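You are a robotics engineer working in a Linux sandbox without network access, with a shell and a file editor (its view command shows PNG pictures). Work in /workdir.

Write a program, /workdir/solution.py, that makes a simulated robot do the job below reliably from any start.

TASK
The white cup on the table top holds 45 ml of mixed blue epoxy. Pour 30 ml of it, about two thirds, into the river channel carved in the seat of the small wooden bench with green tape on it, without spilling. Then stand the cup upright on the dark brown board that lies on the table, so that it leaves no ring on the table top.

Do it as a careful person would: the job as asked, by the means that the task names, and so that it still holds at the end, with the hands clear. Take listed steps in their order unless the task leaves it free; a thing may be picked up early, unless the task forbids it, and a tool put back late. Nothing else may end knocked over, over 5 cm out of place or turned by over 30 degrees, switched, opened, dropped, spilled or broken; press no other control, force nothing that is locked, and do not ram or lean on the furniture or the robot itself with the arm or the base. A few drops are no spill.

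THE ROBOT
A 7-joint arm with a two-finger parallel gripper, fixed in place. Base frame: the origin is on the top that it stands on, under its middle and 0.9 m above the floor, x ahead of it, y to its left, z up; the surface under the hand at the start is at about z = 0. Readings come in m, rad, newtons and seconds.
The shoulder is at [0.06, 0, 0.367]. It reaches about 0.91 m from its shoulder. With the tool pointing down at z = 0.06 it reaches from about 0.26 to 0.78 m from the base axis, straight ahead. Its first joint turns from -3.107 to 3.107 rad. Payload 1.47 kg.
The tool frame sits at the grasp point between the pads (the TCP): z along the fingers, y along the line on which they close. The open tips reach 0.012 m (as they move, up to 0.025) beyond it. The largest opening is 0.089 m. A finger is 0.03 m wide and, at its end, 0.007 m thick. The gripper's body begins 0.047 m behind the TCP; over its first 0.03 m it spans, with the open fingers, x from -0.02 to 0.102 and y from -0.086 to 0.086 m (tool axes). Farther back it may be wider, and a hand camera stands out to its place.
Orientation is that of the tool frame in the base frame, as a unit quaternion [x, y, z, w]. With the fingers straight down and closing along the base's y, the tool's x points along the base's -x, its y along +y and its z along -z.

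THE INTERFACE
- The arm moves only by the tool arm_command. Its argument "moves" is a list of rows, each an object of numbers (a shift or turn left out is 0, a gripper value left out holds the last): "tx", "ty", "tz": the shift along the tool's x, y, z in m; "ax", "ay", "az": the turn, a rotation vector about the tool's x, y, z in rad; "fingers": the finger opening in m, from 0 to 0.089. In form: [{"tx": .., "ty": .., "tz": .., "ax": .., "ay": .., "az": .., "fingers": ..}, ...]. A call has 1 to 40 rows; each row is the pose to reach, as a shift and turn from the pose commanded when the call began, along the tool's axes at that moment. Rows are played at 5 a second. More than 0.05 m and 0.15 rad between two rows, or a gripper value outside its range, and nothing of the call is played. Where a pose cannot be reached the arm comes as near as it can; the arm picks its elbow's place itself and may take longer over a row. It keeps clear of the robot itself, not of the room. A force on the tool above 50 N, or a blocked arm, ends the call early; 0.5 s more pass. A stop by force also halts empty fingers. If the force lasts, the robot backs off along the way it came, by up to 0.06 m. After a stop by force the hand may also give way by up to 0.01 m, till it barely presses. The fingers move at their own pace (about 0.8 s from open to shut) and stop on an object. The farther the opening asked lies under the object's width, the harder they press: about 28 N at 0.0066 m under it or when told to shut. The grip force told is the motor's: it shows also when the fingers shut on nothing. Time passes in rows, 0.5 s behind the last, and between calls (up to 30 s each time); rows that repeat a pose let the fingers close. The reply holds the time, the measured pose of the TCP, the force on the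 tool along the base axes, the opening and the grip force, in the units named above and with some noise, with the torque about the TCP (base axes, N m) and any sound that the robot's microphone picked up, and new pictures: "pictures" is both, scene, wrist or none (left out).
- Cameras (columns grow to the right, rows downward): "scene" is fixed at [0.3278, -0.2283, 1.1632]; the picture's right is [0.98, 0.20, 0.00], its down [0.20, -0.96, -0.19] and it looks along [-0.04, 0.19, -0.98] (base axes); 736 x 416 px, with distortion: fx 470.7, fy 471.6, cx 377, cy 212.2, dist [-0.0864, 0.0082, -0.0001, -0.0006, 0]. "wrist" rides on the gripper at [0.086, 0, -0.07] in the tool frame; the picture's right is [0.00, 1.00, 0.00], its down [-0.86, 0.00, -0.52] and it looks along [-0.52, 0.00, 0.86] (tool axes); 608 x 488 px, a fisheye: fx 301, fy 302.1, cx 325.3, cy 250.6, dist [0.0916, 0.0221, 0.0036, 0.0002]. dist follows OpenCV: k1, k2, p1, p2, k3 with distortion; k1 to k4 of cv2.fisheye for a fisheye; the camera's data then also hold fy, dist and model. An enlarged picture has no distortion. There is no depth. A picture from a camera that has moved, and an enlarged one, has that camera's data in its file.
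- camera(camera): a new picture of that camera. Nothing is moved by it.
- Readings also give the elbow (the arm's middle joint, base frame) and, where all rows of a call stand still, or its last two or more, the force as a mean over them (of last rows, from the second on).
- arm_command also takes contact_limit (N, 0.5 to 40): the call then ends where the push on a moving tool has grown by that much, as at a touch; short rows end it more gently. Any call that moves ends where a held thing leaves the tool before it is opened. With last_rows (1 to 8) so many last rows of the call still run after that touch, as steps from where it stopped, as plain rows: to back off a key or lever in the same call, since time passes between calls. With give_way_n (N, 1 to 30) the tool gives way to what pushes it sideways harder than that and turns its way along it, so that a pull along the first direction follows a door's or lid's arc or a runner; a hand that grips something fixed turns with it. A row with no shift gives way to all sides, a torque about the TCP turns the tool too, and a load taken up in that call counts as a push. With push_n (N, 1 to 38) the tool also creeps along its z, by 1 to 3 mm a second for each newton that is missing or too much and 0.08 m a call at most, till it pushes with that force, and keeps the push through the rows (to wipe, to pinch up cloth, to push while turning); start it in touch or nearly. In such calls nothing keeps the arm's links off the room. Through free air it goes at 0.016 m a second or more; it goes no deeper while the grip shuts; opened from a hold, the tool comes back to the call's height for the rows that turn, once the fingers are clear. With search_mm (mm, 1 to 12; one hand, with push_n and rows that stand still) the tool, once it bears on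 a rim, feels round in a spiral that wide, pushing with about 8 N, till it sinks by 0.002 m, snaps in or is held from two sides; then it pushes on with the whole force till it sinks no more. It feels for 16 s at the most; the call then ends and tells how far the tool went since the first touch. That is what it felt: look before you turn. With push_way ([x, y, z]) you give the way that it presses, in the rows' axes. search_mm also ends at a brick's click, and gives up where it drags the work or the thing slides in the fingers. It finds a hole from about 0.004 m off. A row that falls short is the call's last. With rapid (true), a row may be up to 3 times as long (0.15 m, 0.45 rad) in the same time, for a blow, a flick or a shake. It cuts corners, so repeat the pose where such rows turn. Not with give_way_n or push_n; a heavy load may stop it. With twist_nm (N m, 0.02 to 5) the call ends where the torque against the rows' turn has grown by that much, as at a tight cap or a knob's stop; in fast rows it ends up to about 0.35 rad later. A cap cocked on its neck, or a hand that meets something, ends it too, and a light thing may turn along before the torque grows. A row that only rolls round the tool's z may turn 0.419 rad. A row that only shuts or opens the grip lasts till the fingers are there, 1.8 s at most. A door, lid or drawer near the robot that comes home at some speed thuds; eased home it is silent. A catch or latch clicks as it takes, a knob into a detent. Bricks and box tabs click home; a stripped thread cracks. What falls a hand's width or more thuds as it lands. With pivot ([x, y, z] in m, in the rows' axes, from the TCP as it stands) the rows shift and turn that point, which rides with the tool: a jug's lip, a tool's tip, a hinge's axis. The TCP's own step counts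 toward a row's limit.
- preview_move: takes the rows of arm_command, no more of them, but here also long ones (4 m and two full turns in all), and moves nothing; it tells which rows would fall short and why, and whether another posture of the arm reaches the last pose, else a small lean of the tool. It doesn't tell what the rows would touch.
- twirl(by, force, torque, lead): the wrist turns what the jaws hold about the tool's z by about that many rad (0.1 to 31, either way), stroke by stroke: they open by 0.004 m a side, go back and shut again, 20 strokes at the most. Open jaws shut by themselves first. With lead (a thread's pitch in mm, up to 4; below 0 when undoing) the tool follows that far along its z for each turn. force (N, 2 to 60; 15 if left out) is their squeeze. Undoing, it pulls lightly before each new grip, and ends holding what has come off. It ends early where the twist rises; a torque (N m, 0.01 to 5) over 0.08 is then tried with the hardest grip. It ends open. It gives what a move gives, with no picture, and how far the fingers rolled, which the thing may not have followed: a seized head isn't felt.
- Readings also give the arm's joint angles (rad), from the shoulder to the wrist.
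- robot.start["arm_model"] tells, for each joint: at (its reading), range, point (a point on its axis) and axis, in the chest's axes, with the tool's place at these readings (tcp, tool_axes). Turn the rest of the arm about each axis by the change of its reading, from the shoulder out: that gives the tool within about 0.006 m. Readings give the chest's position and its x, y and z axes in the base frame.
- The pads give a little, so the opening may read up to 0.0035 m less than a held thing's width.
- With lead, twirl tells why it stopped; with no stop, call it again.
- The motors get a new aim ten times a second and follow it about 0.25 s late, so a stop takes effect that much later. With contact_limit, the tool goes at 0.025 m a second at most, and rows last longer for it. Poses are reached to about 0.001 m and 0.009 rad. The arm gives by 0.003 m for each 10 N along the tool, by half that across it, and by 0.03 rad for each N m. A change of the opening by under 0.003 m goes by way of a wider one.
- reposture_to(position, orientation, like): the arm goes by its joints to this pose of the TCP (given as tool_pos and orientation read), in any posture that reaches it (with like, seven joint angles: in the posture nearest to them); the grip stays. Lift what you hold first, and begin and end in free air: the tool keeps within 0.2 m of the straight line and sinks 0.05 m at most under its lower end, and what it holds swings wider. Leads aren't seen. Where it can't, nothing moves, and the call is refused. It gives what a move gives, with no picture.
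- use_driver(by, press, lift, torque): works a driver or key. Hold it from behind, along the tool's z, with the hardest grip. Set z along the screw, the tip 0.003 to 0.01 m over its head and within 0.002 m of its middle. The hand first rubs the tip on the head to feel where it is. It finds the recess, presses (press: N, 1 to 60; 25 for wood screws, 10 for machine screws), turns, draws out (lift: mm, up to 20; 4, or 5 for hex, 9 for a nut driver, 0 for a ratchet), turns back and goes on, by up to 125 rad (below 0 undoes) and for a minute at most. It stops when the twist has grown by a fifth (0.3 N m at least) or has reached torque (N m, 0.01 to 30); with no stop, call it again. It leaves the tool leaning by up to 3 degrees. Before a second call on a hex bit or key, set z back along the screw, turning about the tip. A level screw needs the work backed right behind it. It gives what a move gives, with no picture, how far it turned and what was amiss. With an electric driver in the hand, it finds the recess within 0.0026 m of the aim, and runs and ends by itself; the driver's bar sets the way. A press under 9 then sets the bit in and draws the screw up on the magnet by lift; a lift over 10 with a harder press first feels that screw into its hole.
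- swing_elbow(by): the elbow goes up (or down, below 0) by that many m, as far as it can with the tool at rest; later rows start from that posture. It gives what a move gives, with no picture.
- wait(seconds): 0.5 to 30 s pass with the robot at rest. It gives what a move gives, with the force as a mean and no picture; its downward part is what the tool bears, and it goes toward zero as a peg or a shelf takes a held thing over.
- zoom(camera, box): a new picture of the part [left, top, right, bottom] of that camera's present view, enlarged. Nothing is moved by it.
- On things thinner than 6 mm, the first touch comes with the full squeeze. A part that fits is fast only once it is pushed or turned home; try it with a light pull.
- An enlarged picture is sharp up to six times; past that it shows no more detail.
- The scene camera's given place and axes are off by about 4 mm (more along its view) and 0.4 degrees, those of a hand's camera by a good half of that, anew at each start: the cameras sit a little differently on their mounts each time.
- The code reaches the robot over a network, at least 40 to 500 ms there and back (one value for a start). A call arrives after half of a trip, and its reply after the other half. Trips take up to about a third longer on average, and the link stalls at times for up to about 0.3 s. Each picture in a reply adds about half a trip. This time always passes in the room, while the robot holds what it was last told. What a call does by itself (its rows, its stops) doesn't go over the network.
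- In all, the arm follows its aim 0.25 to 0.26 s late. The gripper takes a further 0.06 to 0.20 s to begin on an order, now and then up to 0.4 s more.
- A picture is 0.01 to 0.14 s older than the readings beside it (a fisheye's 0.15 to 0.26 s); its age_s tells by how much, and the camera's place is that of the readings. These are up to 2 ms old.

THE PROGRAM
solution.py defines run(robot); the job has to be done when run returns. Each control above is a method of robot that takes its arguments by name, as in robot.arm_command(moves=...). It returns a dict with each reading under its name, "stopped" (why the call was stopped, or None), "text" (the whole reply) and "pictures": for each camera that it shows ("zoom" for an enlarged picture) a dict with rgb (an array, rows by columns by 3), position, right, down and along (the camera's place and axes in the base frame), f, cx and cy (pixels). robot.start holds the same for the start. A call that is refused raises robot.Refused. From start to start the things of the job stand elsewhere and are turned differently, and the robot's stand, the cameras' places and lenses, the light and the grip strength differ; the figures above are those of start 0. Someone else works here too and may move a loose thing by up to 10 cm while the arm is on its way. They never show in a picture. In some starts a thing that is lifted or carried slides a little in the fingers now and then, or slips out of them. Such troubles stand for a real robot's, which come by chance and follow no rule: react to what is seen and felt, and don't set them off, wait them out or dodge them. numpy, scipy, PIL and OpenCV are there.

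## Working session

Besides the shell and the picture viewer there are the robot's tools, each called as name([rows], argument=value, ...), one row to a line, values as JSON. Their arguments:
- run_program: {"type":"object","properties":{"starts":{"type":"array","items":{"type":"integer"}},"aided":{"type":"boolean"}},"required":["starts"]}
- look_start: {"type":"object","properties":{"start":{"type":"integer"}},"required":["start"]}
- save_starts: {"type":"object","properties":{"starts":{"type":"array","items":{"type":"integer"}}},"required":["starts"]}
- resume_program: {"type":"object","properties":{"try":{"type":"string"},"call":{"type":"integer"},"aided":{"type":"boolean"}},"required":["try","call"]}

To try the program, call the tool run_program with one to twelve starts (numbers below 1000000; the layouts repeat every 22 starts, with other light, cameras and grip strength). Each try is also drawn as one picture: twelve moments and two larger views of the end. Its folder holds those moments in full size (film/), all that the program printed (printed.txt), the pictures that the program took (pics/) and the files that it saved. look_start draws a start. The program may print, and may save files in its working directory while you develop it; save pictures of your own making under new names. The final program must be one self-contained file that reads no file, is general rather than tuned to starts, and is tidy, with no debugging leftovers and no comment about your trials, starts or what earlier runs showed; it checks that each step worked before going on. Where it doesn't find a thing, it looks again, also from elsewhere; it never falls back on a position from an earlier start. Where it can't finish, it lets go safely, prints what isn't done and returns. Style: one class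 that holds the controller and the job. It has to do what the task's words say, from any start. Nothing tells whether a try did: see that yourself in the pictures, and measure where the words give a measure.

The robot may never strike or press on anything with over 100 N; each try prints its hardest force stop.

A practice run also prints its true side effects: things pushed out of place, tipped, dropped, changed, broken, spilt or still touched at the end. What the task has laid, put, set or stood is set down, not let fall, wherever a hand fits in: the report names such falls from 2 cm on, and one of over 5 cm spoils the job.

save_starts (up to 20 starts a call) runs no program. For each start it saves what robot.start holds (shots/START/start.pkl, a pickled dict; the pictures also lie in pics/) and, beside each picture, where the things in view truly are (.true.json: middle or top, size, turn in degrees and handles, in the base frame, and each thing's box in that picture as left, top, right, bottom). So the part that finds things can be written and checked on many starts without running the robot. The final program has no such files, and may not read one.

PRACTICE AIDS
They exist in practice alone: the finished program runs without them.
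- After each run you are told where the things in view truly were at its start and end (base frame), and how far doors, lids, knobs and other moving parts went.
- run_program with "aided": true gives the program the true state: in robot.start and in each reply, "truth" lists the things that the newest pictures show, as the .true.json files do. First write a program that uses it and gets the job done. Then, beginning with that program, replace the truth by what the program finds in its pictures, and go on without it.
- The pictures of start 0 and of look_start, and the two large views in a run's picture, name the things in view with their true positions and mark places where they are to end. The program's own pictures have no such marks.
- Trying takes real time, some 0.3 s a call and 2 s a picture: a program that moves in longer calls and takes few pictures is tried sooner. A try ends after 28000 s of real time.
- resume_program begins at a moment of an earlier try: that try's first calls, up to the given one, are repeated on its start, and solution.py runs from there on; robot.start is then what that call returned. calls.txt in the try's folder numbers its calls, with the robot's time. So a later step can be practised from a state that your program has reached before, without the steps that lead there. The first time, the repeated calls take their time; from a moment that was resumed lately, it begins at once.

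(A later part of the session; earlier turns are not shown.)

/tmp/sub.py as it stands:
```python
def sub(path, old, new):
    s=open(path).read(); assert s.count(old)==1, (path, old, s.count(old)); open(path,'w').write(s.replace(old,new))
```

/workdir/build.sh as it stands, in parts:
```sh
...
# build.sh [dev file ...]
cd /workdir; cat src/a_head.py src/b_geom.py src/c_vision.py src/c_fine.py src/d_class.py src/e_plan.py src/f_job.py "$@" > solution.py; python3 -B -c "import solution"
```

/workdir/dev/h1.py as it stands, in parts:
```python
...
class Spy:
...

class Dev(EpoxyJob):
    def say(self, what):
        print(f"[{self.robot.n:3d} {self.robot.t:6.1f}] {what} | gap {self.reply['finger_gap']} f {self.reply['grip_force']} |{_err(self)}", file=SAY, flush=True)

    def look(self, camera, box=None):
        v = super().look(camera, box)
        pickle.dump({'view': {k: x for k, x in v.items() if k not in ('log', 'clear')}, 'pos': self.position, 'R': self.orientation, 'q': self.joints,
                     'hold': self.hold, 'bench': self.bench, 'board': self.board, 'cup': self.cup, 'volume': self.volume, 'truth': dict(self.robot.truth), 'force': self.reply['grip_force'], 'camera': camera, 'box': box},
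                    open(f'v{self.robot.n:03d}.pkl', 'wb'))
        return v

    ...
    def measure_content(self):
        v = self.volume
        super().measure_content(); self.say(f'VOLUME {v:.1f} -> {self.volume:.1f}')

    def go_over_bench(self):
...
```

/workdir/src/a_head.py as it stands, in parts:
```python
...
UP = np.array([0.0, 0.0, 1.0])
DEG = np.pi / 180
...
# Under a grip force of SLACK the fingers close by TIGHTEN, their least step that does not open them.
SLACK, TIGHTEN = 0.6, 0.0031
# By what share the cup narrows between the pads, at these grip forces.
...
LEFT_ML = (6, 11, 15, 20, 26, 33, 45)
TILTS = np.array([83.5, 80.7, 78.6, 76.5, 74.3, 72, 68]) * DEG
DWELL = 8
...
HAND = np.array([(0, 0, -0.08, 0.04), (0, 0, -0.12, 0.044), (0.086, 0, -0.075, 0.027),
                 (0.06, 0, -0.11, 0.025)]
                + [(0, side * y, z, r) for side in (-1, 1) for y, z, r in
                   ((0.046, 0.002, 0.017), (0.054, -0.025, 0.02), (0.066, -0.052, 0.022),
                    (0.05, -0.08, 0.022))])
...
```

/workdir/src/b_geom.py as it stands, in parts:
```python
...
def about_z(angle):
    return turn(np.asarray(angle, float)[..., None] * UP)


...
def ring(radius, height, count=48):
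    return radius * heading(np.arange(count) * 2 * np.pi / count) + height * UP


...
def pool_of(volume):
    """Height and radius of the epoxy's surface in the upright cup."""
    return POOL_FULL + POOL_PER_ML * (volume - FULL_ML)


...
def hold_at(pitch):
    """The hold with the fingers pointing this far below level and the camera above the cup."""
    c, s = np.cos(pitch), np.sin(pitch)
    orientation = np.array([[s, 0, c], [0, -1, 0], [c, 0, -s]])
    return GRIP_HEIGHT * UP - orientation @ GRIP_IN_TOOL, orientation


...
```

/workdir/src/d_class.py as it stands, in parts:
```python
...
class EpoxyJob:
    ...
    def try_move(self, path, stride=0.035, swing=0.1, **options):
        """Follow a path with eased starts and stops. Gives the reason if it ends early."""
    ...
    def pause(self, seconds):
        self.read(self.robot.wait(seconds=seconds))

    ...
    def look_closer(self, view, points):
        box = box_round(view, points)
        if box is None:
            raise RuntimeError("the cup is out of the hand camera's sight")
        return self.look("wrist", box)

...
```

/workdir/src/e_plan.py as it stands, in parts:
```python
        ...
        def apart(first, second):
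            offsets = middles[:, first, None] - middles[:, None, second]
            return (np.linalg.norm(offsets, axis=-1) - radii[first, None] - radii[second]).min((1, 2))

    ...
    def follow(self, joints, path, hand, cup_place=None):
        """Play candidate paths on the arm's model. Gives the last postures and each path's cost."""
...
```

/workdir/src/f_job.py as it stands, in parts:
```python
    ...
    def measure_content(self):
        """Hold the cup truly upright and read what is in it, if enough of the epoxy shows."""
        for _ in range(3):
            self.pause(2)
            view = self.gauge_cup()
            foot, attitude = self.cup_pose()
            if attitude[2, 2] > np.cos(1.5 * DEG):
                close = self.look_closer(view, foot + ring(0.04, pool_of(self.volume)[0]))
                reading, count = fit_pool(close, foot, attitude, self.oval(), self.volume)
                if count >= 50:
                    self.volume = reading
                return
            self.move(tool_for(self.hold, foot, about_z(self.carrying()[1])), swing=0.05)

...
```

View /workdir/out/a.png

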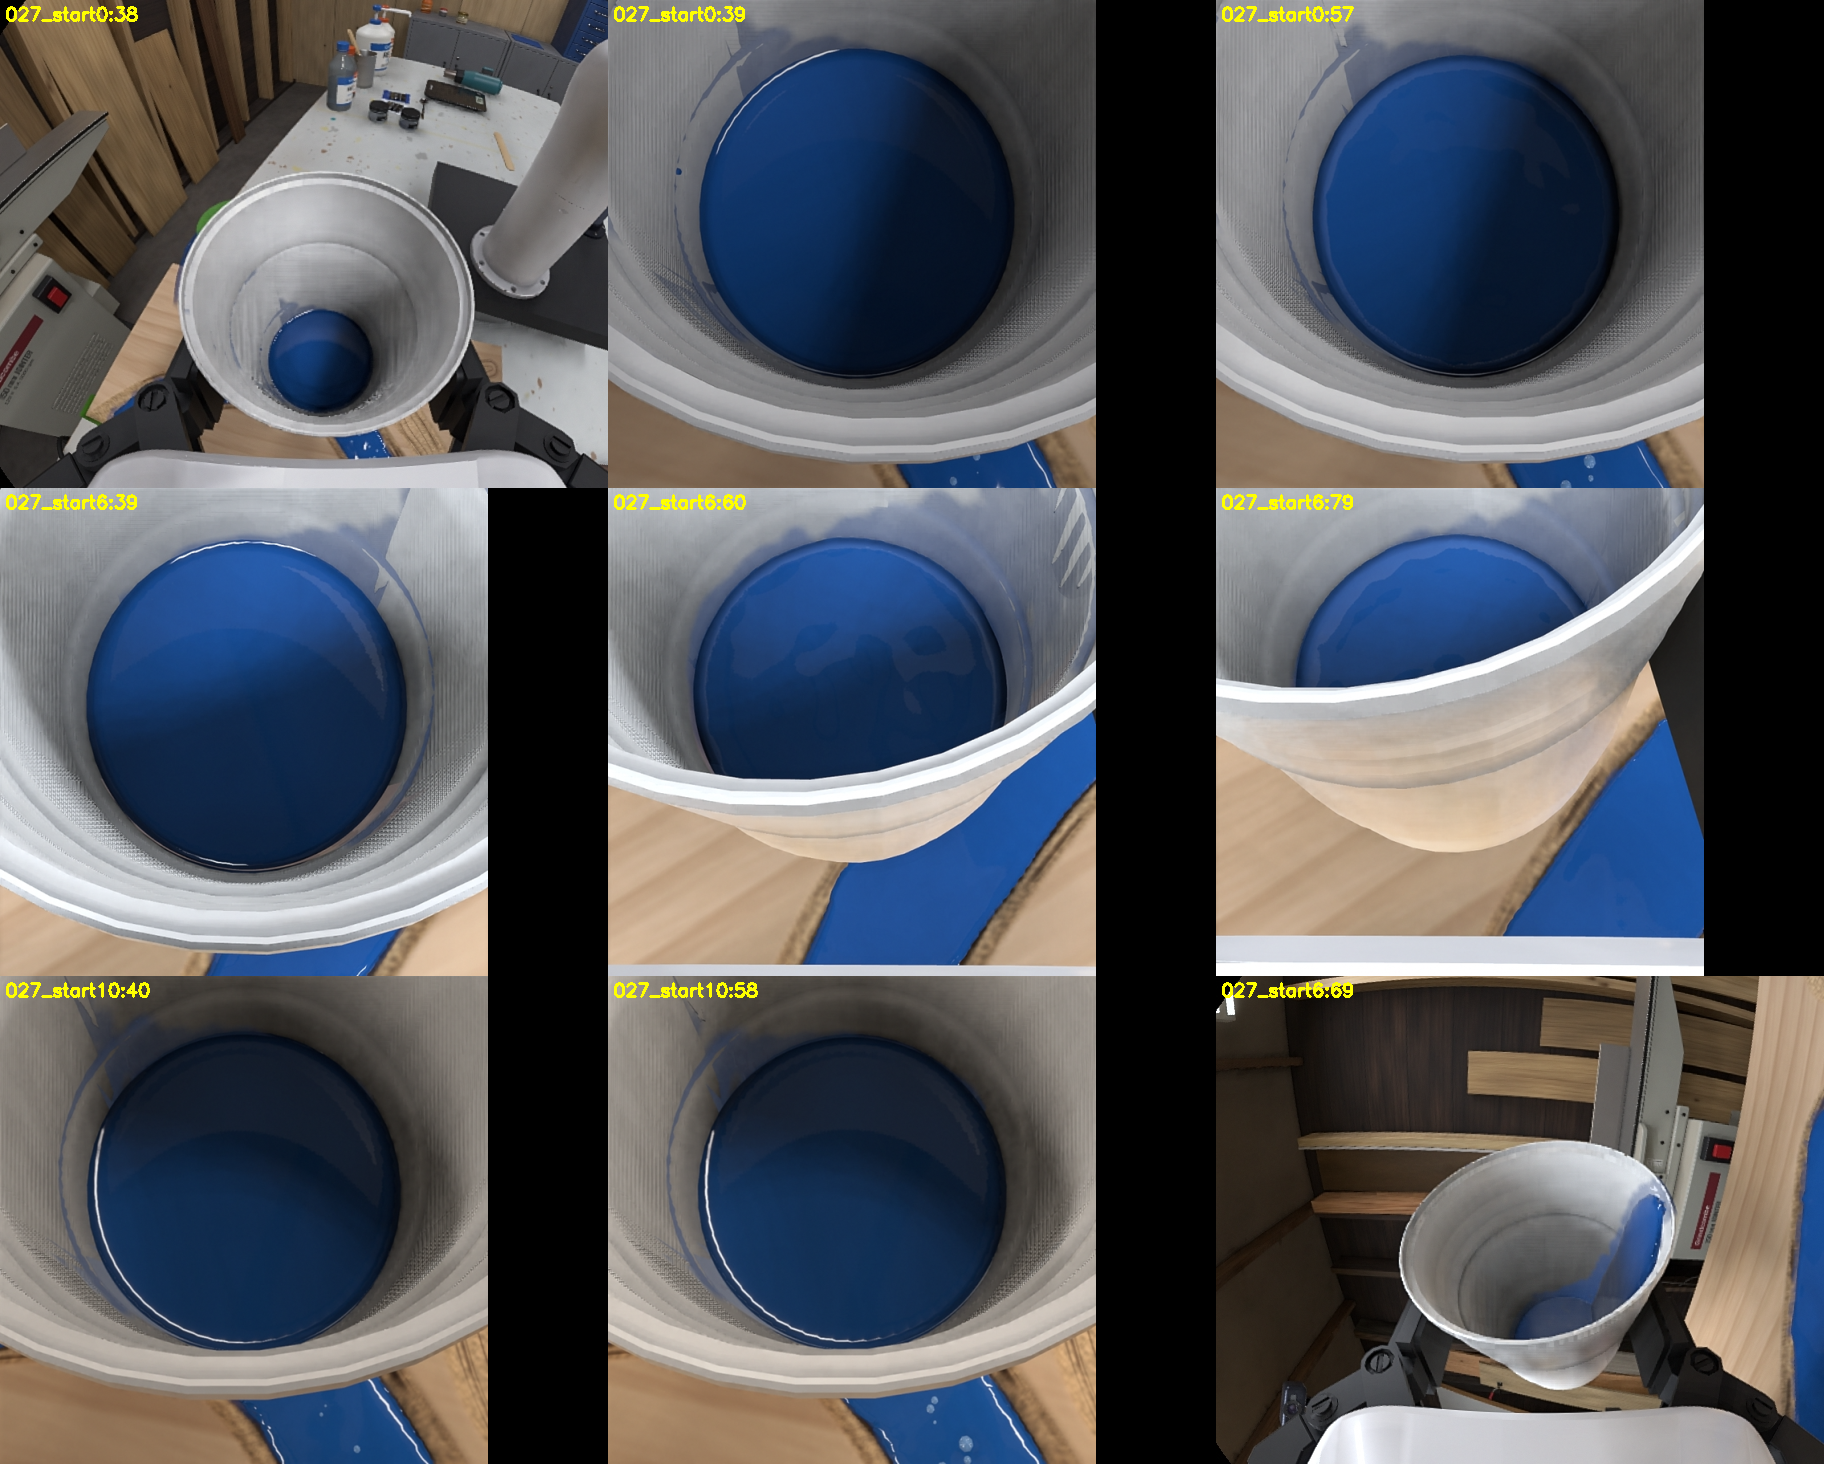

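```bash
cd /workdir && cat > dev/x13.py <<'EOF'


class Level(Dev):
    def level(self, guess):
        home = self.position, self.orientation
        facing = np.arctan2(self.orientation[1, 2], self.orientation[0, 2])
        R = about_z(facing) @ hold_at(52 * DEG)[1]
        p = self.cup + 0.26 * UP - R @ (0.086, 0, -0.07)
        sh = np.linspace(0, 1, 8)
        path = home[0] + sh[:, None] * (p - home[0]), Slerp([0, 1], Rotation.from_matrix([home[1], R]))(sh).as_matrix()
        if not np.isfinite(self.follow(self.joints, (path[0][None], path[1][None]), HAND, self.cup)[1][0]):
            return None
        self.try_move(path); self.pause(0.5)
        view = self.look('wrist')
        close = self.look_closer(view, self.cup + ring(0.04, pool_of(guess)[0]))
        r, n = fit_pool(close, self.cup, np.eye(3), 0, guess)
        self.try_move((path[0][::-1], path[1][::-1]))
        return round(r, 1), n

    def close_on_cup(self, hold, facing):
        super().close_on_cup(hold, facing)

    def stand_cup(self):
        super().stand_cup()
        print('LEVEL', self.level(self.volume), f'own {self.volume:.1f}')


def run(robot):
    j = Level(Spy(robot)); j.run(); j.say('end')
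EOF
python3 - <<'EOF'
import sys; sys.path.insert(0,'/tmp')
from sub import sub
sub('src/a_head.py',"SLACK, TIGHTEN = 0.6, 0.0031","SLACK, TIGHTEN = 0.9, 0.0031")
sub('src/a_head.py',"TILTS = np.array([83.5, 80.7, 78.6, 76.5, 74.3, 72, 68]) * DEG","TILTS = np.array([84, 81.4, 79.5, 77.6, 75.3, 72.7, 68]) * DEG")
sub('src/f_job.py',"""                if count >= 50:
                    self.volume = reading
""","""                if count >= 50:
                    # The tilt tells as much as the reading, unless the two are far apart.
                    self.volume = reading - np.clip((reading - self.volume) / 2, -2.5, 2.5)
""")
sub('dev/h1.py',"""        v = self.volume
        super().measure_content(); self.say(f'VOLUME {v:.1f} -> {self.volume:.1f}')""","""        v = self.volume
        super().measure_content(); self.say(f'VOLUME {v:.1f} -> {self.volume:.1f}')
        print(f'   volume law {v:.1f} -> {self.volume:.1f} reading {POOLS[-1:]}'); POOLS.clear()""")
sub('dev/h1.py',"class Dev(EpoxyJob):","""POOLS = []; _fit_pool = fit_pool
def fit_pool(*a):
    r = _fit_pool(*a); POOLS.append((round(float(r[0]), 1), int(r[1]))); return r


class Dev(EpoxyJob):""")
EOF
./build.sh dev/h1.py dev/x13.py
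```

```text
(no output)
```

run_program(starts=[6,8,10,12,14,20,16,17], aided=true)

```text
start 6: the program ran to its end; ended at 153 s after 66 calls; force stops 0; side effects: none; picture: runs/028_start6/film.png
truly, at the start (base frame, m): mixing cup middle [0.48, 0.026, 0.047], turned -2.0 degrees; model bench middle [0.55, 0.484, 0.1], turned 51.0 degrees; walnut offcut middle [0.854, 0.259, 0.01], turned 120.0 degrees; short tape strip middle [0.531, 0.353, 0.183], turned 51.0 degrees; long tape strip middle [0.63, 0.497, 0.178], turned 51.0 degrees
truly, at the end (base frame, m): mixing cup middle [0.819, 0.242, 0.066], turned -68.0 degrees; model bench middle [0.55, 0.484, 0.1], turned 51.0 degrees; walnut offcut middle [0.854, 0.259, 0.01], turned 120.0 degrees; short tape strip middle [0.531, 0.353, 0.183], turned 51.0 degrees; long tape strip middle [0.63, 0.497, 0.178], turned 51.0 degrees
truly, parts that move: rasp disc turns from 0 (shut) to 360 (open) degrees: 0 at the start, 0 to 0 on the way, 0 at the end; cam clamp lever turns from 0 (shut) to 90 (open) degrees: 0 at the start, 0 to 0 on the way, 0 at the end; grinder switch slides from 0 (shut) to 12 (open) mm: 0 at the start, 0 to 0 on the way, 0 at the end; tape tail turns from -8 (shut) to 120 (open) degrees: 0 at the start, 0 to 0 on the way, 0 at the end
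   volume law 15.0 -> 15.0 reading [(17.7, 33)]
LEVEL (np.float64(17.8), np.int64(119)) own 15.0
Poured about 30 ml into the channel.
The cup stands on the board.

start 8: the program ran to its end; ended at 151 s after 65 calls; force stops 0; side effects: none; picture: runs/028_start8/film.png
truly, at the start (base frame, m): mixing cup middle [0.625, -0.221, 0.047], turned -14.0 degrees; model bench middle [0.762, -0.046, 0.1], turned 166.0 degrees; walnut offcut middle [0.639, -0.341, 0.01], turned -93.0 degrees
truly, at the end (base frame, m): mixing cup middle [0.64, -0.338, 0.066], turned -31.0 degrees; model bench middle [0.762, -0.046, 0.1], turned 166.0 degrees; walnut offcut middle [0.639, -0.341, 0.01], turned -93.0 degrees
truly, parts that move: cam clamp lever turns from 0 (shut) to 90 (open) degrees: 0 at the start, 0 to 0 on the way, 0 at the end; rasp disc turns from 0 (shut) to 360 (open) degrees: 0 at the start, 0 to 0 on the way, 0 at the end; tape tail turns from -8 (shut) to 120 (open) degrees: 0 at the start, 0 to 0 on the way, 0 at the end
   !! slide 18 54.8 0.0772 0.0766 1.0
   volume law 15.0 -> 13.8 reading [(12.7, 81)]
LEVEL (np.float64(15.9), np.int64(97)) own 13.8
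Poured about 31 ml into the channel.
The cup stands on the board.

start 10: the program ran to its end; ended at 169 s after 66 calls; force stops 0; side effects: none; picture: runs/028_start10/film.png
truly, at the start (base frame, m): mixing cup middle [0.586, 0.027, 0.047], turned -91.0 degrees; model bench middle [0.251, -0.23, 0.1], turned 9.0 degrees; walnut offcut middle [0.371, 0.096, 0.01], turned 169.0 degrees
truly, at the end (base frame, m): mixing cup middle [0.365, 0.074, 0.066], turned -167.0 degrees; model bench middle [0.251, -0.23, 0.1], turned 9.0 degrees; walnut offcut middle [0.371, 0.096, 0.01], turned 169.0 degrees; long tape strip middle [0.32, -0.275, 0.178], turned 9.0 degrees
truly, parts that move: rasp disc turns from 0 (shut) to 360 (open) degrees: 0 at the start, 0 to 0 on the way, 0 at the end; cam clamp lever turns from 0 (shut) to 90 (open) degrees: 0 at the start, 0 to 0 on the way, 0 at the end; tape tail turns from -8 (shut) to 120 (open) degrees: 0 at the start, 0 to 0 on the way, 0 at the end
   volume law 15.0 -> 13.9 reading [(12.7, 89)]
   !! slide 42 131.2 0.0769 0.0762 0.9
LEVEL (np.float64(13.0), np.int64(113)) own 13.9
Poured about 31 ml into the channel.
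The cup stands on the board.

start 12: the program ran to its end; ended at 155 s after 64 calls; force stops 0; side effects: none; picture: runs/028_start12/film.png
truly, at the start (base frame, m): mixing cup middle [0.3, -0.468, 0.047], turned -172.0 degrees; model bench middle [0.55, -0.642, 0.1], turned -136.0 degrees; walnut offcut middle [0.19, -0.624, 0.01], turned 23.0 degrees; rasp disc middle [0.124, -0.205, 0.101], turned to 0.0 degrees (shut 0.0, open 360.0)
truly, at the end (base frame, m): mixing cup middle [0.188, -0.625, 0.066], turned -157.0 degrees; model bench middle [0.55, -0.642, 0.1], turned -136.0 degrees; walnut offcut middle [0.19, -0.624, 0.01], turned 23.0 degrees; long tape strip middle [0.469, -0.643, 0.178], turned -136.0 degrees
truly, parts that move: rasp disc turns from 0 (shut) to 360 (open) degrees: 0 at the start, 0 to 0 on the way, 0 at the end; cam clamp lever turns from 0 (shut) to 90 (open) degrees: 0 at the start, 0 to 0 on the way, 0 at the end
   volume law 15.0 -> 15.6 reading [(16.2, 76)]
LEVEL (np.float64(16.3), np.int64(119)) own 15.6
Poured about 29 ml into the channel.
The cup stands on the board.

start 14: the program ran to its end; ended at 506 s after 256 calls; force stops 0; side effects: mixing cup tipped; mixing cup broken; spilled 8 ml or g; mixing cup was dropped, not set down; something was spilt; picture: runs/028_start14/film.png
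truly, at the start (base frame, m): mixing cup middle [0.465, 0.027, 0.047], turned 48.0 degrees; model bench middle [0.336, -0.379, 0.1], turned 72.0 degrees; walnut offcut middle [0.292, 0.319, 0.01], turned 73.0 degrees; long tape strip middle [0.423, -0.339, 0.178], turned 72.0 degrees; short tape strip middle [0.363, -0.509, 0.183], turned 72.0 degrees
truly, at the end (base frame, m): mixing cup middle [0.347, 0.547, -0.868], turned 54.0 degrees; model bench middle [0.336, -0.379, 0.1], turned 72.0 degrees; walnut offcut middle [0.292, 0.319, 0.01], turned 73.0 degrees
truly, parts that move: cam clamp lever turns from 0 (shut) to 90 (open) degrees: 0 at the start, 0 to 0 on the way, 0 at the end; rasp disc turns from 0 (shut) to 360 (open) degrees: 0 at the start, 0 to 0 on the way, 0 at the end; grinder switch slides from 0 (shut) to 12 (open) mm: 0 at the start, 0 to 0 on the way, 0 at the end; tape tail turns from -8 (shut) to 120 (open) degrees: 0 at the start, 0 to 0 on the way, 0 at the end
   !! slide 14 45.6 0.0772 0.0762 3.5
   volume law 15.0 -> 15.9 reading [(16.9, 77)]
   !! stopped 42 stopped in row 23: the held thing left the tool; the command
   !! 43 heard: thud
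   !! slide 43 123.9 0.0789 0.0762 0.5
   !! stopped 43 stopped in row 7: the held thing left the tool; the commande
   !! slide 44 125.0 0.0762 0.0754 0.1
   !! tighten 47 (0.0754, 0.0) 0.0729 0.0728 0.1
Trouble: the cup is not in the fingers.
   at ['attempt:1459', 'finish:1491', 'stand_cup:1654', 'stand_cup:1406', 'carry:1322', 'move:891', 'check_grip:922']
   !! 77 heard: crack
   !! stopped 77 stopped in row 5: the held thing left the tool; the commande
   !! tighten 77 (0.0764, 0.8) 0.0729 0.0764 8.7
   !! unclear 79
   !! slide 82 201.0 0.0764 0.0753 7.6
   !! unclear 84
   !! stopped 87 stopped in row 6: the held thing left the tool; the commande
   !! slide 90 211.0 0.0733 0.0726 3.7
Trouble: the cup found no footing.
   at ['attempt:1459', 'finish:1491', 'stand_cup:1654', 'stand_cup:1413', 'set_down:1623', 'set_down:1435']
Trouble: the cup found no footing.
   at ['attempt:1459', 'finish:1491', 'stand_cup:1654', 'stand_cup:1413', 'set_down:1623', 'set_down:1435']
Trouble: the cup is not wholly on the board.
   at ['attempt:1459', 'finish:1491', 'stand_cup:1654', 'stand_cup:1419']
   !! tighten 158 (0.0758, 0.2) 0.0729 0.0732 0.3
   !! stopped 176 stopped in row 5: the held thing left the tool; the commande
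   !! tighten 176 (0.0732, 0.5) 0.0698 0.0732 10.8
   !! unclear 178
   !! slide 181 359.0 0.0732 0.0717 8.2
   !! unclear 184
   !! unclear 188
   !! unclear 192
   !! unclear 196
Trouble: the cup found no footing.
   at ['attempt:1459', 'finish:1491', 'stand_cup:1654', 'stand_cup:1413', 'set_down:1623', 'set_down:1435']
   !! 199 heard: thud
   !! slide 199 395.0 0.0801 0.0698 0.1
   !! tighten 202 (0.0698, 0.1) 0.0667 0.067 0.1
   !! tighten 230 (0.0757, 0.0) 0.0729 0.0729 0.2
Trouble: the cup is not in the fingers.
   at ['attempt:1459', 'finish:1488', 'take_cup:1294', 'close_on_cup:1651', 'close_on_cup:1310', 'check_grip:922']
   !! 234 heard: thud, thud, thud
Trouble: found no cup.
   at ['attempt:1459', 'finish:1488', 'take_cup:1278', 'survey:1029']
Poured about 29 ml into the channel.
Not done: the cup is not on the board.

start 20: the program ran to its end; ended at 151 s after 63 calls; force stops 0; side effects: none; picture: runs/028_start20/film.png
truly, at the start (base frame, m): mixing cup middle [0.866, -0.204, 0.047], turned 96.0 degrees; model bench middle [0.952, 0.022, 0.1], turned 15.0 degrees; walnut offcut middle [0.672, -0.269, 0.01], turned -7.0 degrees; rasp disc middle [0.333, -0.057, 0.101], turned to 0.0 degrees (shut 0.0, open 360.0)
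truly, at the end (base frame, m): mixing cup middle [0.674, -0.272, 0.066], turned 100.0 degrees; model bench middle [0.952, 0.022, 0.1], turned 15.0 degrees; walnut offcut middle [0.672, -0.269, 0.01], turned -7.0 degrees; short tape strip middle [0.86, -0.078, 0.183], turned 15.0 degrees; rasp disc middle [0.333, -0.057, 0.101], turned to 0.0 degrees (shut 0.0, open 360.0)
truly, parts that move: rasp disc turns from 0 (shut) to 360 (open) degrees: 0 at the start, 0 to 0 on the way, 0 at the end; cam clamp lever turns from 0 (shut) to 90 (open) degrees: 0 at the start, 0 to 0 on the way, 0 at the end
   volume law 15.0 -> 16.0 reading [(16.9, 83)]
LEVEL (np.float64(17.8), np.int64(115)) own 16.0
Poured about 29 ml into the channel.
The cup stands on the board.

start 16: the program ran to its end; ended at 165 s after 65 calls; force stops 0; side effects: none; picture: runs/028_start16/film.png
truly, at the start (base frame, m): mixing cup middle [0.239, 0.287, 0.047], turned -141.0 degrees; model bench middle [0.49, 0.183, 0.1], turned 129.0 degrees; walnut offcut middle [0.266, 0.615, 0.01], turned 90.0 degrees; long tape strip middle [0.501, 0.27, 0.178], turned 129.0 degrees; short tape strip middle [0.612, 0.136, 0.183], turned 129.0 degrees
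truly, at the end (base frame, m): mixing cup middle [0.284, 0.613, 0.066], turned -49.0 degrees; model bench middle [0.49, 0.183, 0.1], turned 129.0 degrees; walnut offcut middle [0.266, 0.615, 0.01], turned 90.0 degrees; long tape strip middle [0.501, 0.27, 0.178], turned 129.0 degrees; cam clamp lever middle [0.532, 0.569, 0.016], turned to 0.0 degrees (shut 0.0, open 90.0)
truly, parts that move: cam clamp lever turns from 0 (shut) to 90 (open) degrees: 0 at the start, 0 to 0 on the way, 0 at the end; rasp disc turns from 0 (shut) to 360 (open) degrees: 0 at the start, 0 to 0 on the way, 0 at the end; grinder switch slides from 0 (shut) to 12 (open) mm: 0 at the start, 0 to 0 on the way, 0 at the end; tape tail turns from -8 (shut) to 120 (open) degrees: 0 at the start, 0 to 0 on the way, 0 at the end
   volume law 15.0 -> 15.6 reading [(16.2, 93)]
   !! slide 52 146.7 0.0769 0.0763 1.2
LEVEL (np.float64(17.3), np.int64(120)) own 15.6
Poured about 29 ml into the channel.
The cup stands on the board.

start 17: the program ran to its end; ended at 101 s after 28 calls; force stops 0; side effects: none; picture: runs/028_start17/film.png
truly, at the start (base frame, m): mixing cup middle [0.368, 0.287, 0.047], turned 11.0 degrees; model bench middle [0.507, 0.042, 0.1], turned -42.0 degrees; walnut offcut middle [0.214, 0.409, 0.01], turned 149.0 degrees
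truly, at the end (base frame, m): mixing cup middle [0.368, 0.287, 0.047], turned 11.0 degrees; model bench middle [0.507, 0.042, 0.1], turned -42.0 degrees; walnut offcut middle [0.214, 0.409, 0.01], turned 149.0 degrees; short tape strip middle [0.378, 0.068, 0.183], turned -42.0 degrees; long tape strip middle [0.515, -0.039, 0.178], turned -42.0 degrees; rasp disc middle [0.644, 0.442, 0.101], turned to 0.0 degrees (shut 0.0, open 360.0)
truly, parts that move: rasp disc turns from 0 (shut) to 360 (open) degrees: 0 at the start, 0 to 0 on the way, 0 at the end
Trouble: the way down to the cup has changed.
   at ['attempt:1459', 'finish:1488', 'take_cup:1286']
Trouble: the way down to the cup has changed.
   at ['attempt:1459', 'finish:1488', 'take_cup:1286']
Trouble: the way down to the cup has changed.
   at ['attempt:1459', 'finish:1488', 'take_cup:1286']
Trouble: the way down to the cup has changed.
   at ['attempt:1459', 'finish:1488', 'take_cup:1286']
Not done: 30 ml were to be poured; about 0 ml have left the cup.
Not done: the cup is not on the board.
```

```bash
cd /workdir && cut -c1-200 runs/028_start14/say.txt | head -48; sed -n 12,50p runs/028_start14/log.txt | cut -c1-200; cut -c1-220 runs/028_start17/say.txt
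```

```text
[  2    0.0] look_round ('cup', 'bench', 'board') lost set() cam 0.34 [0.4 2.2 2.4] | gap 0.0888 f 0.1 | cup [ 2.6 18.4 -0. ] bench -0.7 -1.2 0.7 board -1.8 0.4 -0.4
[  3   18.1] above total 2.44 cost 0.30 pitch 16 facing -99 dq [-0.01 -0.01  0.01  0.   -0.01  0.    0.01] | gap 0.0888 f 0.2 | cup [ 2.6 18.4 -0. ] bench -0.7 -1.2 0.7 board -1.8 0.4 -0.4
[  5   18.1] look_round ('cup', 'bench', 'board') lost set() cam 0.50 [0.3 3.1 2.5] | gap 0.0888 f 0.2 | cup [-2.1 -0.8  0. ] bench -1.2 -0.7 0.9 board -3.3 -0.0 -0.2
[  8   28.2] centre_cup | gap 0.0888 f 0.1 | cup [-0.4  0.5 -0. ] bench -1.2 -0.7 0.9 board -3.3 -0.0 -0.2
[ 10   36.8] gauge hold [-8.7 -0.7 58.7] up [ 0.964  0.01  -0.264] | gap 0.0888 f 0.0 | held [ 0.3  0.4 -0.4] tilt 0.5/0 bench -1.2 -0.7 0.9 board -3.3 -0.0 -0.2
[ 12   40.8] grip 0.0760 | gap 0.0772 f 2.2 | cup [ 0.6  0.7 -0. ] bench -1.2 -0.7 0.9 board -3.3 -0.0 -0.2
[ 15   45.6] gauge hold [-11.    0.4  59. ] up [ 0.965 -0.    -0.261] | gap 0.0762 f 3.5 | held [ 0.3  0.8 -0.6] tilt 1.1/1 bench -1.2 -0.7 0.9 board -3.3 -0.0 -0.2
[ 17   45.6] look_round ('bench',) lost set() cam 0.50 [0.3 3.1 2.5] | gap 0.0762 f 3.5 | held [-0.7  0.8 -1.6] tilt 1.1/1 bench -0.7 -1.2 0.7 board -3.3 -0.0 -0.2
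[ 20   55.1] look_round ('bench',) lost set() cam 0.50 [0.3 3.1 2.5] | gap 0.0762 f 3.2 | held [ 1.6 -0.  -1.7] tilt 0.1/0 bench -0.7 -1.2 0.7 board -3.3 -0.0 -0.2
[ 20   55.1] over cost 0.90 share 0.44 side 90 dq [-0.   -0.01  0.    0.   -0.   -0.    0.  ] | gap 0.0762 f 3.2 | held [ 1.6 -0.  -1.7] tilt 0.1/0 bench -0.7 -1.2 0.7 board -3.3 -0.0 -0.2
[ 21   55.1] gauge hold [-11.5   1.3  58.7] up [ 0.965  0.006 -0.262] | gap 0.0762 f 3.2 | held [ 1.   0.8 -0.4] tilt 0.4/0 bench -0.7 -1.2 0.7 board -3.3 -0.0 -0.2
[ 23   62.5] gauge hold [-10.5   0.8  59.2] up [ 0.964  0.001 -0.267] | gap 0.0762 f 3.1 | held [ 1.2  1.  -0.4] tilt 45.4/45 bench -0.7 -1.2 0.7 board -3.3 -0.0 -0.2
[ 23   62.5] recheck bench wrist | gap 0.0762 f 3.1 | held [ 1.2  1.  -0.4] tilt 45.4/45 bench 0.8 -0.1 0.5 board -3.3 -0.0 -0.2
[ 26   69.4] gauge hold [-12.   -0.3  58.4] up [ 0.973  0.034 -0.227] | gap 0.0762 f 2.3 | held [0.2 1.7 0.1] tilt 62.0/61 bench 0.8 -0.1 0.5 board -3.3 -0.0 -0.2
[ 28   85.5] tilt 77.5 | gap 0.0762 f 2.4 | held [0.1 1.9 0.2] tilt 77.8/76 bench 0.8 -0.1 0.5 board -3.3 -0.0 -0.2
[ 30   87.0] gauge hold [-10.5  -0.   57.6] up [ 0.966  0.055 -0.254] | gap 0.0762 f 2.4 | held [0.8 1.2 1. ] tilt 76.6/76 bench 0.8 -0.1 0.5 board -3.3 -0.0 -0.2
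[ 31   92.2] tilt 79.5 | gap 0.0762 f 2.8 | held [0.6 0.4 1.1] tilt 79.6/79 bench 0.8 -0.1 0.5 board -3.3 -0.0 -0.2
[ 33  100.7] gauge hold [-10.3  -0.3  57.7] up [ 0.966  0.055 -0.253] | gap 0.0762 f 2.5 | held [0.8 0.5 0.8] tilt 79.6/79 bench 0.8 -0.1 0.5 board -3.3 -0.0 -0.2
[ 38  112.7] gauge hold [-10.6   0.3  58.2] up [ 0.966  0.06  -0.251] | gap 0.0762 f 2.1 | held [ 0.5  1.7 -1. ] tilt 0.4/0 bench 0.8 -0.1 0.5 board -3.3 -0.0 -0.2
[ 39  112.7] VOLUME 15.0 -> 15.9 | gap 0.0762 f 2.1 | held [ 0.5  1.7 -1. ] tilt 0.4/0 bench 0.8 -0.1 0.5 board -3.3 -0.0 -0.2
[ 41  112.7] look_round ('board',) lost set() cam 0.50 [0.3 3.1 2.5] | gap 0.0762 f 2.1 | held [ 0.5  1.7 -1. ] tilt 0.4/0 bench 0.8 -0.1 0.5 board -2.0 -0.2 -0.6
[ 47  128.7] grip 0.0729 | gap 0.0728 f 0.1 | held [ 61.8  72.  254.6] tilt 1.5/0 bench 0.8 -0.1 0.5 board -2.0 -0.2 -0.6
[ 50  131.9] recovered | gap 0.0728 f 0.2 | cup [ 133.6 -124.3   -0. ] bench 0.8 -0.1 0.5 board -2.0 -0.2 -0.6
[ 51  133.8] grip 0.0890 | gap 0.0889 f 0.0 | cup [ 133.6 -124.3   -0. ] bench 0.8 -0.1 0.5 board -2.0 -0.2 -0.6
[ 55  137.6] look_round ('cup', 'bench', 'board') lost set() cam 0.50 [0.3 3.1 1.7] | gap 0.0889 f 0.0 | cup [ 2.4 -2.  -0. ] bench -0.5 -1.0 1.1 board -1.8 -0.1 -0.2
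[ 56  154.0] above total 1.64 cost 0.36 pitch 16 facing 194 dq [-0.01  0.01  0.02 -0.   -0.01 -0.    0.02] | gap 0.0889 f 0.1 | cup [ 2.4 -2.  -0. ] bench -0.5 -1.0 1.1 board -1.8 -0.1 -0.2
[ 58  154.0] look_round ('cup', 'bench', 'board') lost set() cam 0.50 [0.3 3.1 1.7] | gap 0.0889 f 0.1 | cup [ 0.9 -1.1 -0. ] bench -0.5 -0.9 0.7 board -1.8 -0.1 -0.2
[ 61  161.5] centre_cup | gap 0.0889 f 0.0 | cup [ 1.8  2.3 -0. ] bench -0.5 -0.9 0.7 board -1.8 -0.1 -0.2
[ 63  169.9] gauge hold [-10.5  -0.9  60.8] up [ 0.96  -0.034 -0.279] | gap 0.0889 f 0.1 | held [ 0.4  1.6 -1.4] tilt 2.0/0 bench -0.5 -0.9 0.7 board -1.8 -0.1 -0.2
[ 65  173.8] grip 0.0760 | gap 0.0764 f 1.4 | cup [ 1.9  0.2 -0. ] bench -0.5 -0.9 0.7 board -1.8 -0.1 -0.2
[ 69  178.6] look_round ('board',) lost set() cam 0.50 [0.3 3.1 1.7] | gap 0.0764 f 1.1 | held [3.2 0.4 1. ] tilt 0.2/1 bench -0.5 -0.9 0.7 board -1.8 -0.1 -0.2
[ 72  184.8] look_round ('board',) lost set() cam 0.50 [0.3 3.1 1.7] | gap 0.0764 f 1.1 | held [ 2.1 -2.5  0.1] tilt 0.4/1 bench -0.5 -0.9 0.7 board -1.8 -0.1 -0.2
[ 77  194.6] grip 0.0729 | gap 0.0764 f 8.7 | held [ 1.9 -3.4 45.2] tilt 0.4/0 bench -0.5 -0.9 0.7 board -1.8 -0.1 -0.2
[ 79  194.6] unclear | gap 0.0764 f 8.7 | held [ 1.9 -3.4 45.2] tilt 0.4/0 bench -0.5 -0.9 0.7 board -1.8 -0.1 -0.2
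[ 81  194.6] recheck board scene | gap 0.0764 f 8.7 | held [ 1.9 -3.4 45.2] tilt 0.4/0 bench -0.5 -0.9 0.7 board -1.8 0.4 -0.6
[ 84  201.0] unclear | gap 0.0753 f 7.6 | held [ 2.4 -3.4 22.8] tilt 0.1/0 bench -0.5 -0.9 0.7 board -1.8 0.4 -0.6
[ 86  201.0] recheck board scene | gap 0.0753 f 7.6 | held [ 2.4 -3.4 22.8] tilt 0.1/0 bench -0.5 -0.9 0.7 board -2.3 1.5 -0.8
[ 86  201.0] set_down [0.3123 0.311  0.019 ] | gap 0.0753 f 7.6 | held [ 2.4 -3.4 22.8] tilt 0.1/0 bench -0.5 -0.9 0.7 board -2.3 1.5 -0.8
[ 92  212.2] gauge hold [-20.4   1.6  78.2] up [ 0.918 -0.041 -0.393] | gap 0.0726 f 2.7 | held [-1.4  7.9 -6.3] tilt 7.4/0 bench -0.5 -0.9 0.7 board -2.3 1.5 -0.8
[ 94  215.4] gauge hold [-19.9   2.1  77.4] up [ 0.923 -0.037 -0.383] | gap 0.0726 f 3.6 | held [-0.9  6.5 -5.8] tilt 6.8/0 bench -0.5 -0.9 0.7 board -2.3 1.5 -0.8
[ 96  219.1] gauge hold [-19.9   1.8  77.9] up [ 0.919 -0.042 -0.392] | gap 0.0726 f 2.8 | held [-0.6  7.4 -6.1] tilt 7.3/0 bench -0.5 -0.9 0.7 board -2.3 1.5 -0.8
[ 98  221.4] gauge hold [-19.6   1.8  76.9] up [ 0.924 -0.038 -0.38 ] | gap 0.0726 f 3.8 | held [-1.1  6.7 -5.5] tilt 6.5/0 bench -0.5 -0.9 0.7 board -2.3 1.5 -0.8
[100  227.3] recovered | gap 0.0723 f 2.4 | held [-0.9  6.4 -9.3] tilt 0.3/9 bench -0.5 -0.9 0.7 board -2.3 1.5 -0.8
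[102  227.3] look_round ('board',) lost set() cam 0.50 [0.3 3.1 1.7] | gap 0.0723 f 2.4 | held [-0.9  6.4 -9.3] tilt 0.3/9 bench -0.5 -0.9 0.7 board -2.3 1.5 -0.8
[105  232.2] look_round ('board',) lost set() cam 0.50 [0.3 3.1 1.7] | gap 0.0723 f 2.2 | held [-0.4  5.9 -9.5] tilt 0.3/9 bench -0.5 -0.9 0.7 board -2.3 1.5 -0.8
[107  236.7] gauge hold [-21.4   1.7  73.4] up [ 0.947 -0.027 -0.319] | gap 0.0723 f 2.2 | held [-0.7  5.7 -7. ] tilt 3.9/9 bench -0.5 -0.9 0.7 board -2.3 1.5 -0.8
[108  236.7] recheck board scene | gap 0.0723 f 2.2 | held [-0.7  5.7 -7. ] tilt 3.9/9 bench -0.5 -0.9 0.7 board -1.8 0.4 -0.6
[110  239.2] gauge hold [-21.1   1.9  73.1] up [ 0.947 -0.028 -0.321] | gap 0.0723 f 1.8 | held [-0.6  5.5 -7. ] tilt 3.7/9 bench -0.5 -0.9 0.7 board -1.8 0.4 -0.6
25 69.4 wait gap 0.0762 f 2.3 pos [0.331, -0.358, 0.2929] F [0.4, 0.3, -0.6] [([0.318, -0.351, 0.287], 61)]
27 78.5 arm_command gap 0.0762 f 2.3 pos [0.3328, -0.3587, 0.2995] F [-0.5, -0.6, 0.0] [([0.32, -0.352, 0.295], 68)]
28 85.5 arm_command gap 0.0762 f 2.4 pos [0.3325, -0.3634, 0.3029] F [-0.3, -0.8, 0.0] [([0.319, -0.356, 0.3], 76)]
29 87.0 wait gap 0.0762 f 2.4 pos [0.3329, -0.3632, 0.3024] F [-0.3, 0.6, 0.2] [([0.32, -0.356, 0.299], 76)]
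31 92.2 arm_command gap 0.0762 f 2.8 pos [0.3324, -0.3646, 0.304] F [-0.1, -1.2, -1.7] [([0.32, -0.356, 0.301], 79)]
32 100.7 wait gap 0.0762 f 2.5 pos [0.3324, -0.3645, 0.304] F [0.0, 0.9, -0.1] [([0.32, -0.356, 0.301], 79)]
34 104.4 arm_command gap 0.0762 f 2.1 pos [0.33, -0.3533, 0.2888] F [0.3, -0.6, 0.1] [([0.317, -0.347, 0.282], 55)]
35 106.4 wait gap 0.0762 f 2.2 pos [0.3301, -0.3533, 0.2888] F [-0.7, 0.3, 0.3] [([0.317, -0.347, 0.282], 55)]
36 110.2 arm_command gap 0.0762 f 1.9 pos [0.3321, -0.3631, 0.3132] F [0.5, 0.1, 0.2] [([0.321, -0.366, 0.303], 0)]
37 112.7 wait gap 0.0762 f 2.1 pos [0.332, -0.3631, 0.3132] F [-0.2, 0.4, 0.7] [([0.321, -0.366, 0.303], 0)]
42 122.2 arm_command gap 0.0789 f 7.7 pos [0.4311, 0.1766, 0.3117] F [-2.2, 2.8, 0.3] [([0.433, 0.171, 0.294], 13)]
43 123.9 arm_command gap 0.0762 f 0.5 pos [0.386, 0.2362, 0.3127] F [-1.8, 0.9, 0.8] [([0.336, 0.147, 0.052], 1)]
44 125.0 wait gap 0.0754 f 0.1 pos [0.3882, 0.2328, 0.3131] F [0.0, -0.3, 0.0] [([0.332, 0.152, 0.047], 0)]
45 126.1 wait gap 0.0754 f 0.1 pos [0.3882, 0.2327, 0.3131] F [-0.6, -0.4, 0.4] [([0.332, 0.152, 0.047], 0)]
46 127.1 wait gap 0.0754 f 0.0 pos [0.3882, 0.2327, 0.3131] F [0.3, -1.0, -0.1] [([0.332, 0.152, 0.047], 0)]
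47 128.7 grip gap 0.0728 f 0.1 pos [0.3882, 0.2327, 0.3131] F [1.4, 0.5, 0.6] [([0.332, 0.152, 0.047], 0)]
48 129.8 wait gap 0.0728 f 0.0 pos [0.3882, 0.2327, 0.3131] F [-0.1, -0.2, -0.2] [([0.332, 0.152, 0.047], 0)]
49 130.8 wait gap 0.0728 f 0.2 pos [0.3882, 0.2327, 0.3131] F [-1.0, -0.5, -0.2] [([0.332, 0.152, 0.047], 0)]
50 131.9 wait gap 0.0728 f 0.2 pos [0.3882, 0.2327, 0.3131] F [0.5, -0.3, -0.2] [([0.332, 0.152, 0.047], 0)]
51 133.8 grip gap 0.0889 f 0.0 pos [0.3882, 0.2327, 0.313] F [0.4, -0.7, -0.5] [([0.332, 0.152, 0.047], 0)]
52 136.2 arm_command gap 0.0889 f 0.1 pos [0.3611, 0.2727, 0.3265] F [0.6, 0.5, 0.4] [([0.332, 0.152, 0.047], 0)]
53 137.6 arm_command gap 0.0889 f 0.0 pos [0.3612, 0.2734, 0.3558] F [0.6, 0.0, 0.7] [([0.332, 0.152, 0.047], 0)]
56 154.0 reposture_to gap 0.0889 f 0.1 pos [0.39, 0.1632, 0.3547] F [0.3, -0.1, -0.1] [([0.332, 0.152, 0.047], 0)]
59 161.5 arm_command gap 0.0889 f 0.0 pos [0.3882, 0.1648, 0.1843] F [0.7, -0.8, 0.2] [([0.332, 0.152, 0.047], 0)]
62 169.9 arm_command gap 0.0889 f 0.1 pos [0.3425, 0.1565, 0.0593] F [-0.4, 0.2, 0.3] [([0.332, 0.152, 0.047], 0)]
64 171.8 arm_command gap 0.0889 f 0.1 pos [0.3398, 0.1574, 0.057] F [-0.5, 0.1, -0.2] [([0.332, 0.152, 0.047], 0)]
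65 173.8 grip gap 0.0764 f 1.4 pos [0.3401, 0.1577, 0.0581] F [0.2, 0.4, 0.0] [([0.33, 0.155, 0.047], 0)]
66 175.8 arm_command gap 0.0764 f 1.7 pos [0.3409, 0.1569, 0.0779] F [-0.7, 0.5, -0.3] [([0.33, 0.155, 0.067], 0)]
67 178.6 arm_command gap 0.0764 f 1.1 pos [0.3408, 0.1575, 0.313] F [-0.2, 0.0, -0.4] [([0.329, 0.155, 0.301], 1)]
70 184.8 arm_command gap 0.0764 f 1.1 pos [0.3176, 0.3048, 0.3121] F [0.7, 0.4, 0.3] [([0.312, 0.315, 0.301], 1)]
73 189.0 arm_command gap 0.0764 f 0.8 pos [0.3175, 0.3058, 0.1221] F [-0.6, -0.4, 0.2] [([0.312, 0.316, 0.11], 1)]
74 190.1 wait gap 0.0764 f 0.7 pos [0.3174, 0.3058, 0.122] F [0.2, 1.6, 0.9] [([0.311, 0.316, 0.11], 1)]
75 191.1 wait gap 0.0764 f 0.5 pos [0.3174, 0.3059, 0.122] F [0.0, -0.8, 0.2] [([0.311, 0.316, 0.11], 1)]
76 192.2 wait gap 0.0764 f 0.8 pos [0.3174, 0.3059, 0.122] F [1.1, -0.5, 0.1] [([0.311, 0.316, 0.11], 1)]
77 194.6 grip gap 0.0764 f 8.7 pos [0.3174, 0.3059, 0.1222] F [-0.1, -0.9, 1.2] [([0.311, 0.317, 0.066], 0)]
82 201.0 arm_command gap 0.0753 f 7.6 pos [0.3179, 0.3059, 0.0998] F [1.9, 0.8, 7.5] [([0.311, 0.317, 0.066], 0)]
87 207.5 arm_command gap 0.0872 f 0.0 pos [0.317, 0.302, 0.0875] F [0.0, -0.4, -0.3] [([0.309, 0.316, 0.066], 0)]
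88 208.6 wait gap 0.071 f 0.0 pos [0.3171, 0.3019, 0.0883] F [0.1, 0.1, 0.5] [([0.309, 0.317, 0.066], 0)]
89 209.6 wait gap 0.0733 f 4.1 pos [0.3169, 0.3023, 0.088] F [0.7, 1.0, 0.5] [([0.309, 0.317, 0.066], 0)]
[  2    0.0] look_round ('cup', 'bench', 'board') lost set() cam 0.45 [0.4 1.4 2. ] | gap 0.0887 f 0.0 | cup [-6.  4. -0.] bench -3.5 1.3 0.7 board 0.1 -1.6 0.0
[  3   25.2] above total 2.74 cost 1.40 pitch 16 facing -1 dq [-0.    0.01  0.    0.   -0.    0.   -0.  ] | gap 0.0887 f 0.0 | cup [-6.  4. -0.] bench -3.5 1.3 0.7 board 0.1 -1.6 0.0
[  5   25.2] look_round ('cup', 'bench', 'board') lost set() cam 0.47 [0.9 0.2 2.3] | gap 0.0887 f 0.0 | cup [ 0.1  0.9 -0. ] bench -0.0 0.5 0.7 board 0.6 -1.3 0.0
[  5   25.2] recovered | gap 0.0887 f 0.0 | cup [ 0.1  0.9 -0. ] bench -0.0 0.5 0.7 board 0.6 -1.3 0.0
[  6   34.9] grip 0.0890 | gap 0.0887 f 0.1 | cup [ 0.1  0.9 -0. ] bench -0.0 0.5 0.7 board 0.6 -1.3 0.0
[  9   36.5] look_round ('cup', 'bench', 'board') lost set() cam 0.47 [0.9 0.2 2.3] | gap 0.0887 f 0.0 | cup [ 0.3  0.8 -0. ] bench -0.0 0.5 0.7 board 0.6 -1.3 0.0
[ 10   47.3] above total 2.47 cost 1.13 pitch 16 facing -2 dq [-0.02 -0.01  0.01  0.    0.01 -0.02 -0.  ] | gap 0.0887 f 0.0 | cup [ 0.3  0.8 -0. ] bench -0.0 0.5 0.7 board 0.6 -1.3 0.0
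[ 12   47.3] look_round ('cup', 'bench', 'board') lost set() cam 0.47 [0.9 0.2 2.3] | gap 0.0887 f 0.0 | cup [-0.5  1.  -0. ] bench -0.0 0.5 0.7 board 0.6 -1.3 0.0
[ 12   47.3] recovered | gap 0.0887 f 0.0 | cup [-0.5  1.  -0. ] bench -0.0 0.5 0.7 board 0.6 -1.3 0.0
[ 13   54.5] grip 0.0890 | gap 0.0887 f 0.0 | cup [-0.5  1.  -0. ] bench -0.0 0.5 0.7 board 0.6 -1.3 0.0
[ 16   56.0] look_round ('cup', 'bench', 'board') lost set() cam 0.47 [0.9 0.2 2.3] | gap 0.0887 f 0.0 | cup [-0.5  1.  -0. ] bench -0.0 0.5 0.7 board 0.6 -1.3 0.0
[ 17   71.9] above total 2.50 cost 1.16 pitch 16 facing -2 dq [-0.02 -0.01  0.01 -0.    0.01 -0.01 -0.  ] | gap 0.0887 f 0.0 | cup [-0.5  1.  -0. ] bench -0.0 0.5 0.7 board 0.6 -1.3 0.0
[ 19   71.9] look_round ('cup', 'bench', 'board') lost set() cam 0.50 [ 1.6 -0.1  2. ] | gap 0.0887 f 0.0 | cup [-0.3  1.1 -0. ] bench -0.0 0.5 0.7 board 0.6 -1.3 0.0
[ 19   71.9] recovered | gap 0.0887 f 0.0 | cup [-0.3  1.1 -0. ] bench -0.0 0.5 0.7 board 0.6 -1.3 0.0
[ 20   79.4] grip 0.0890 | gap 0.0887 f 0.0 | cup [-0.3  1.1 -0. ] bench -0.0 0.5 0.7 board 0.6 -1.3 0.0
[ 23   81.0] look_round ('cup', 'bench', 'board') lost set() cam 0.50 [ 1.6 -0.1  2. ] | gap 0.0887 f 0.1 | cup [-0.4  1.1 -0. ] bench -0.0 0.5 0.7 board 0.6 -1.3 0.0
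[ 24   91.5] above total 2.49 cost 1.15 pitch 16 facing -2 dq [-0.01 -0.01  0.01 -0.    0.01 -0.01  0.  ] | gap 0.0887 f 0.1 | cup [-0.4  1.1 -0. ] bench -0.0 0.5 0.7 board 0.6 -1.3 0.0
[ 26   91.5] look_round ('cup', 'bench', 'board') lost set() cam 0.50 [ 1.6 -0.1  2. ] | gap 0.0887 f 0.1 | cup [-0.1  3.  -0. ] bench -0.0 0.5 0.7 board 0.6 -1.3 0.0
[ 26   91.5] recovered | gap 0.0887 f 0.1 | cup [-0.1  3.  -0. ] bench -0.0 0.5 0.7 board 0.6 -1.3 0.0
[ 27   99.7] grip 0.0890 | gap 0.0887 f 0.0 | cup [-0.1  3.  -0. ] bench -0.0 0.5 0.7 board 0.6 -1.3 0.0
[ 28  101.2] end | gap 0.0887 f 0.1 | cup [-0.1  3.  -0. ] bench -0.0 0.5 0.7 board 0.6 -1.3 0.0
```

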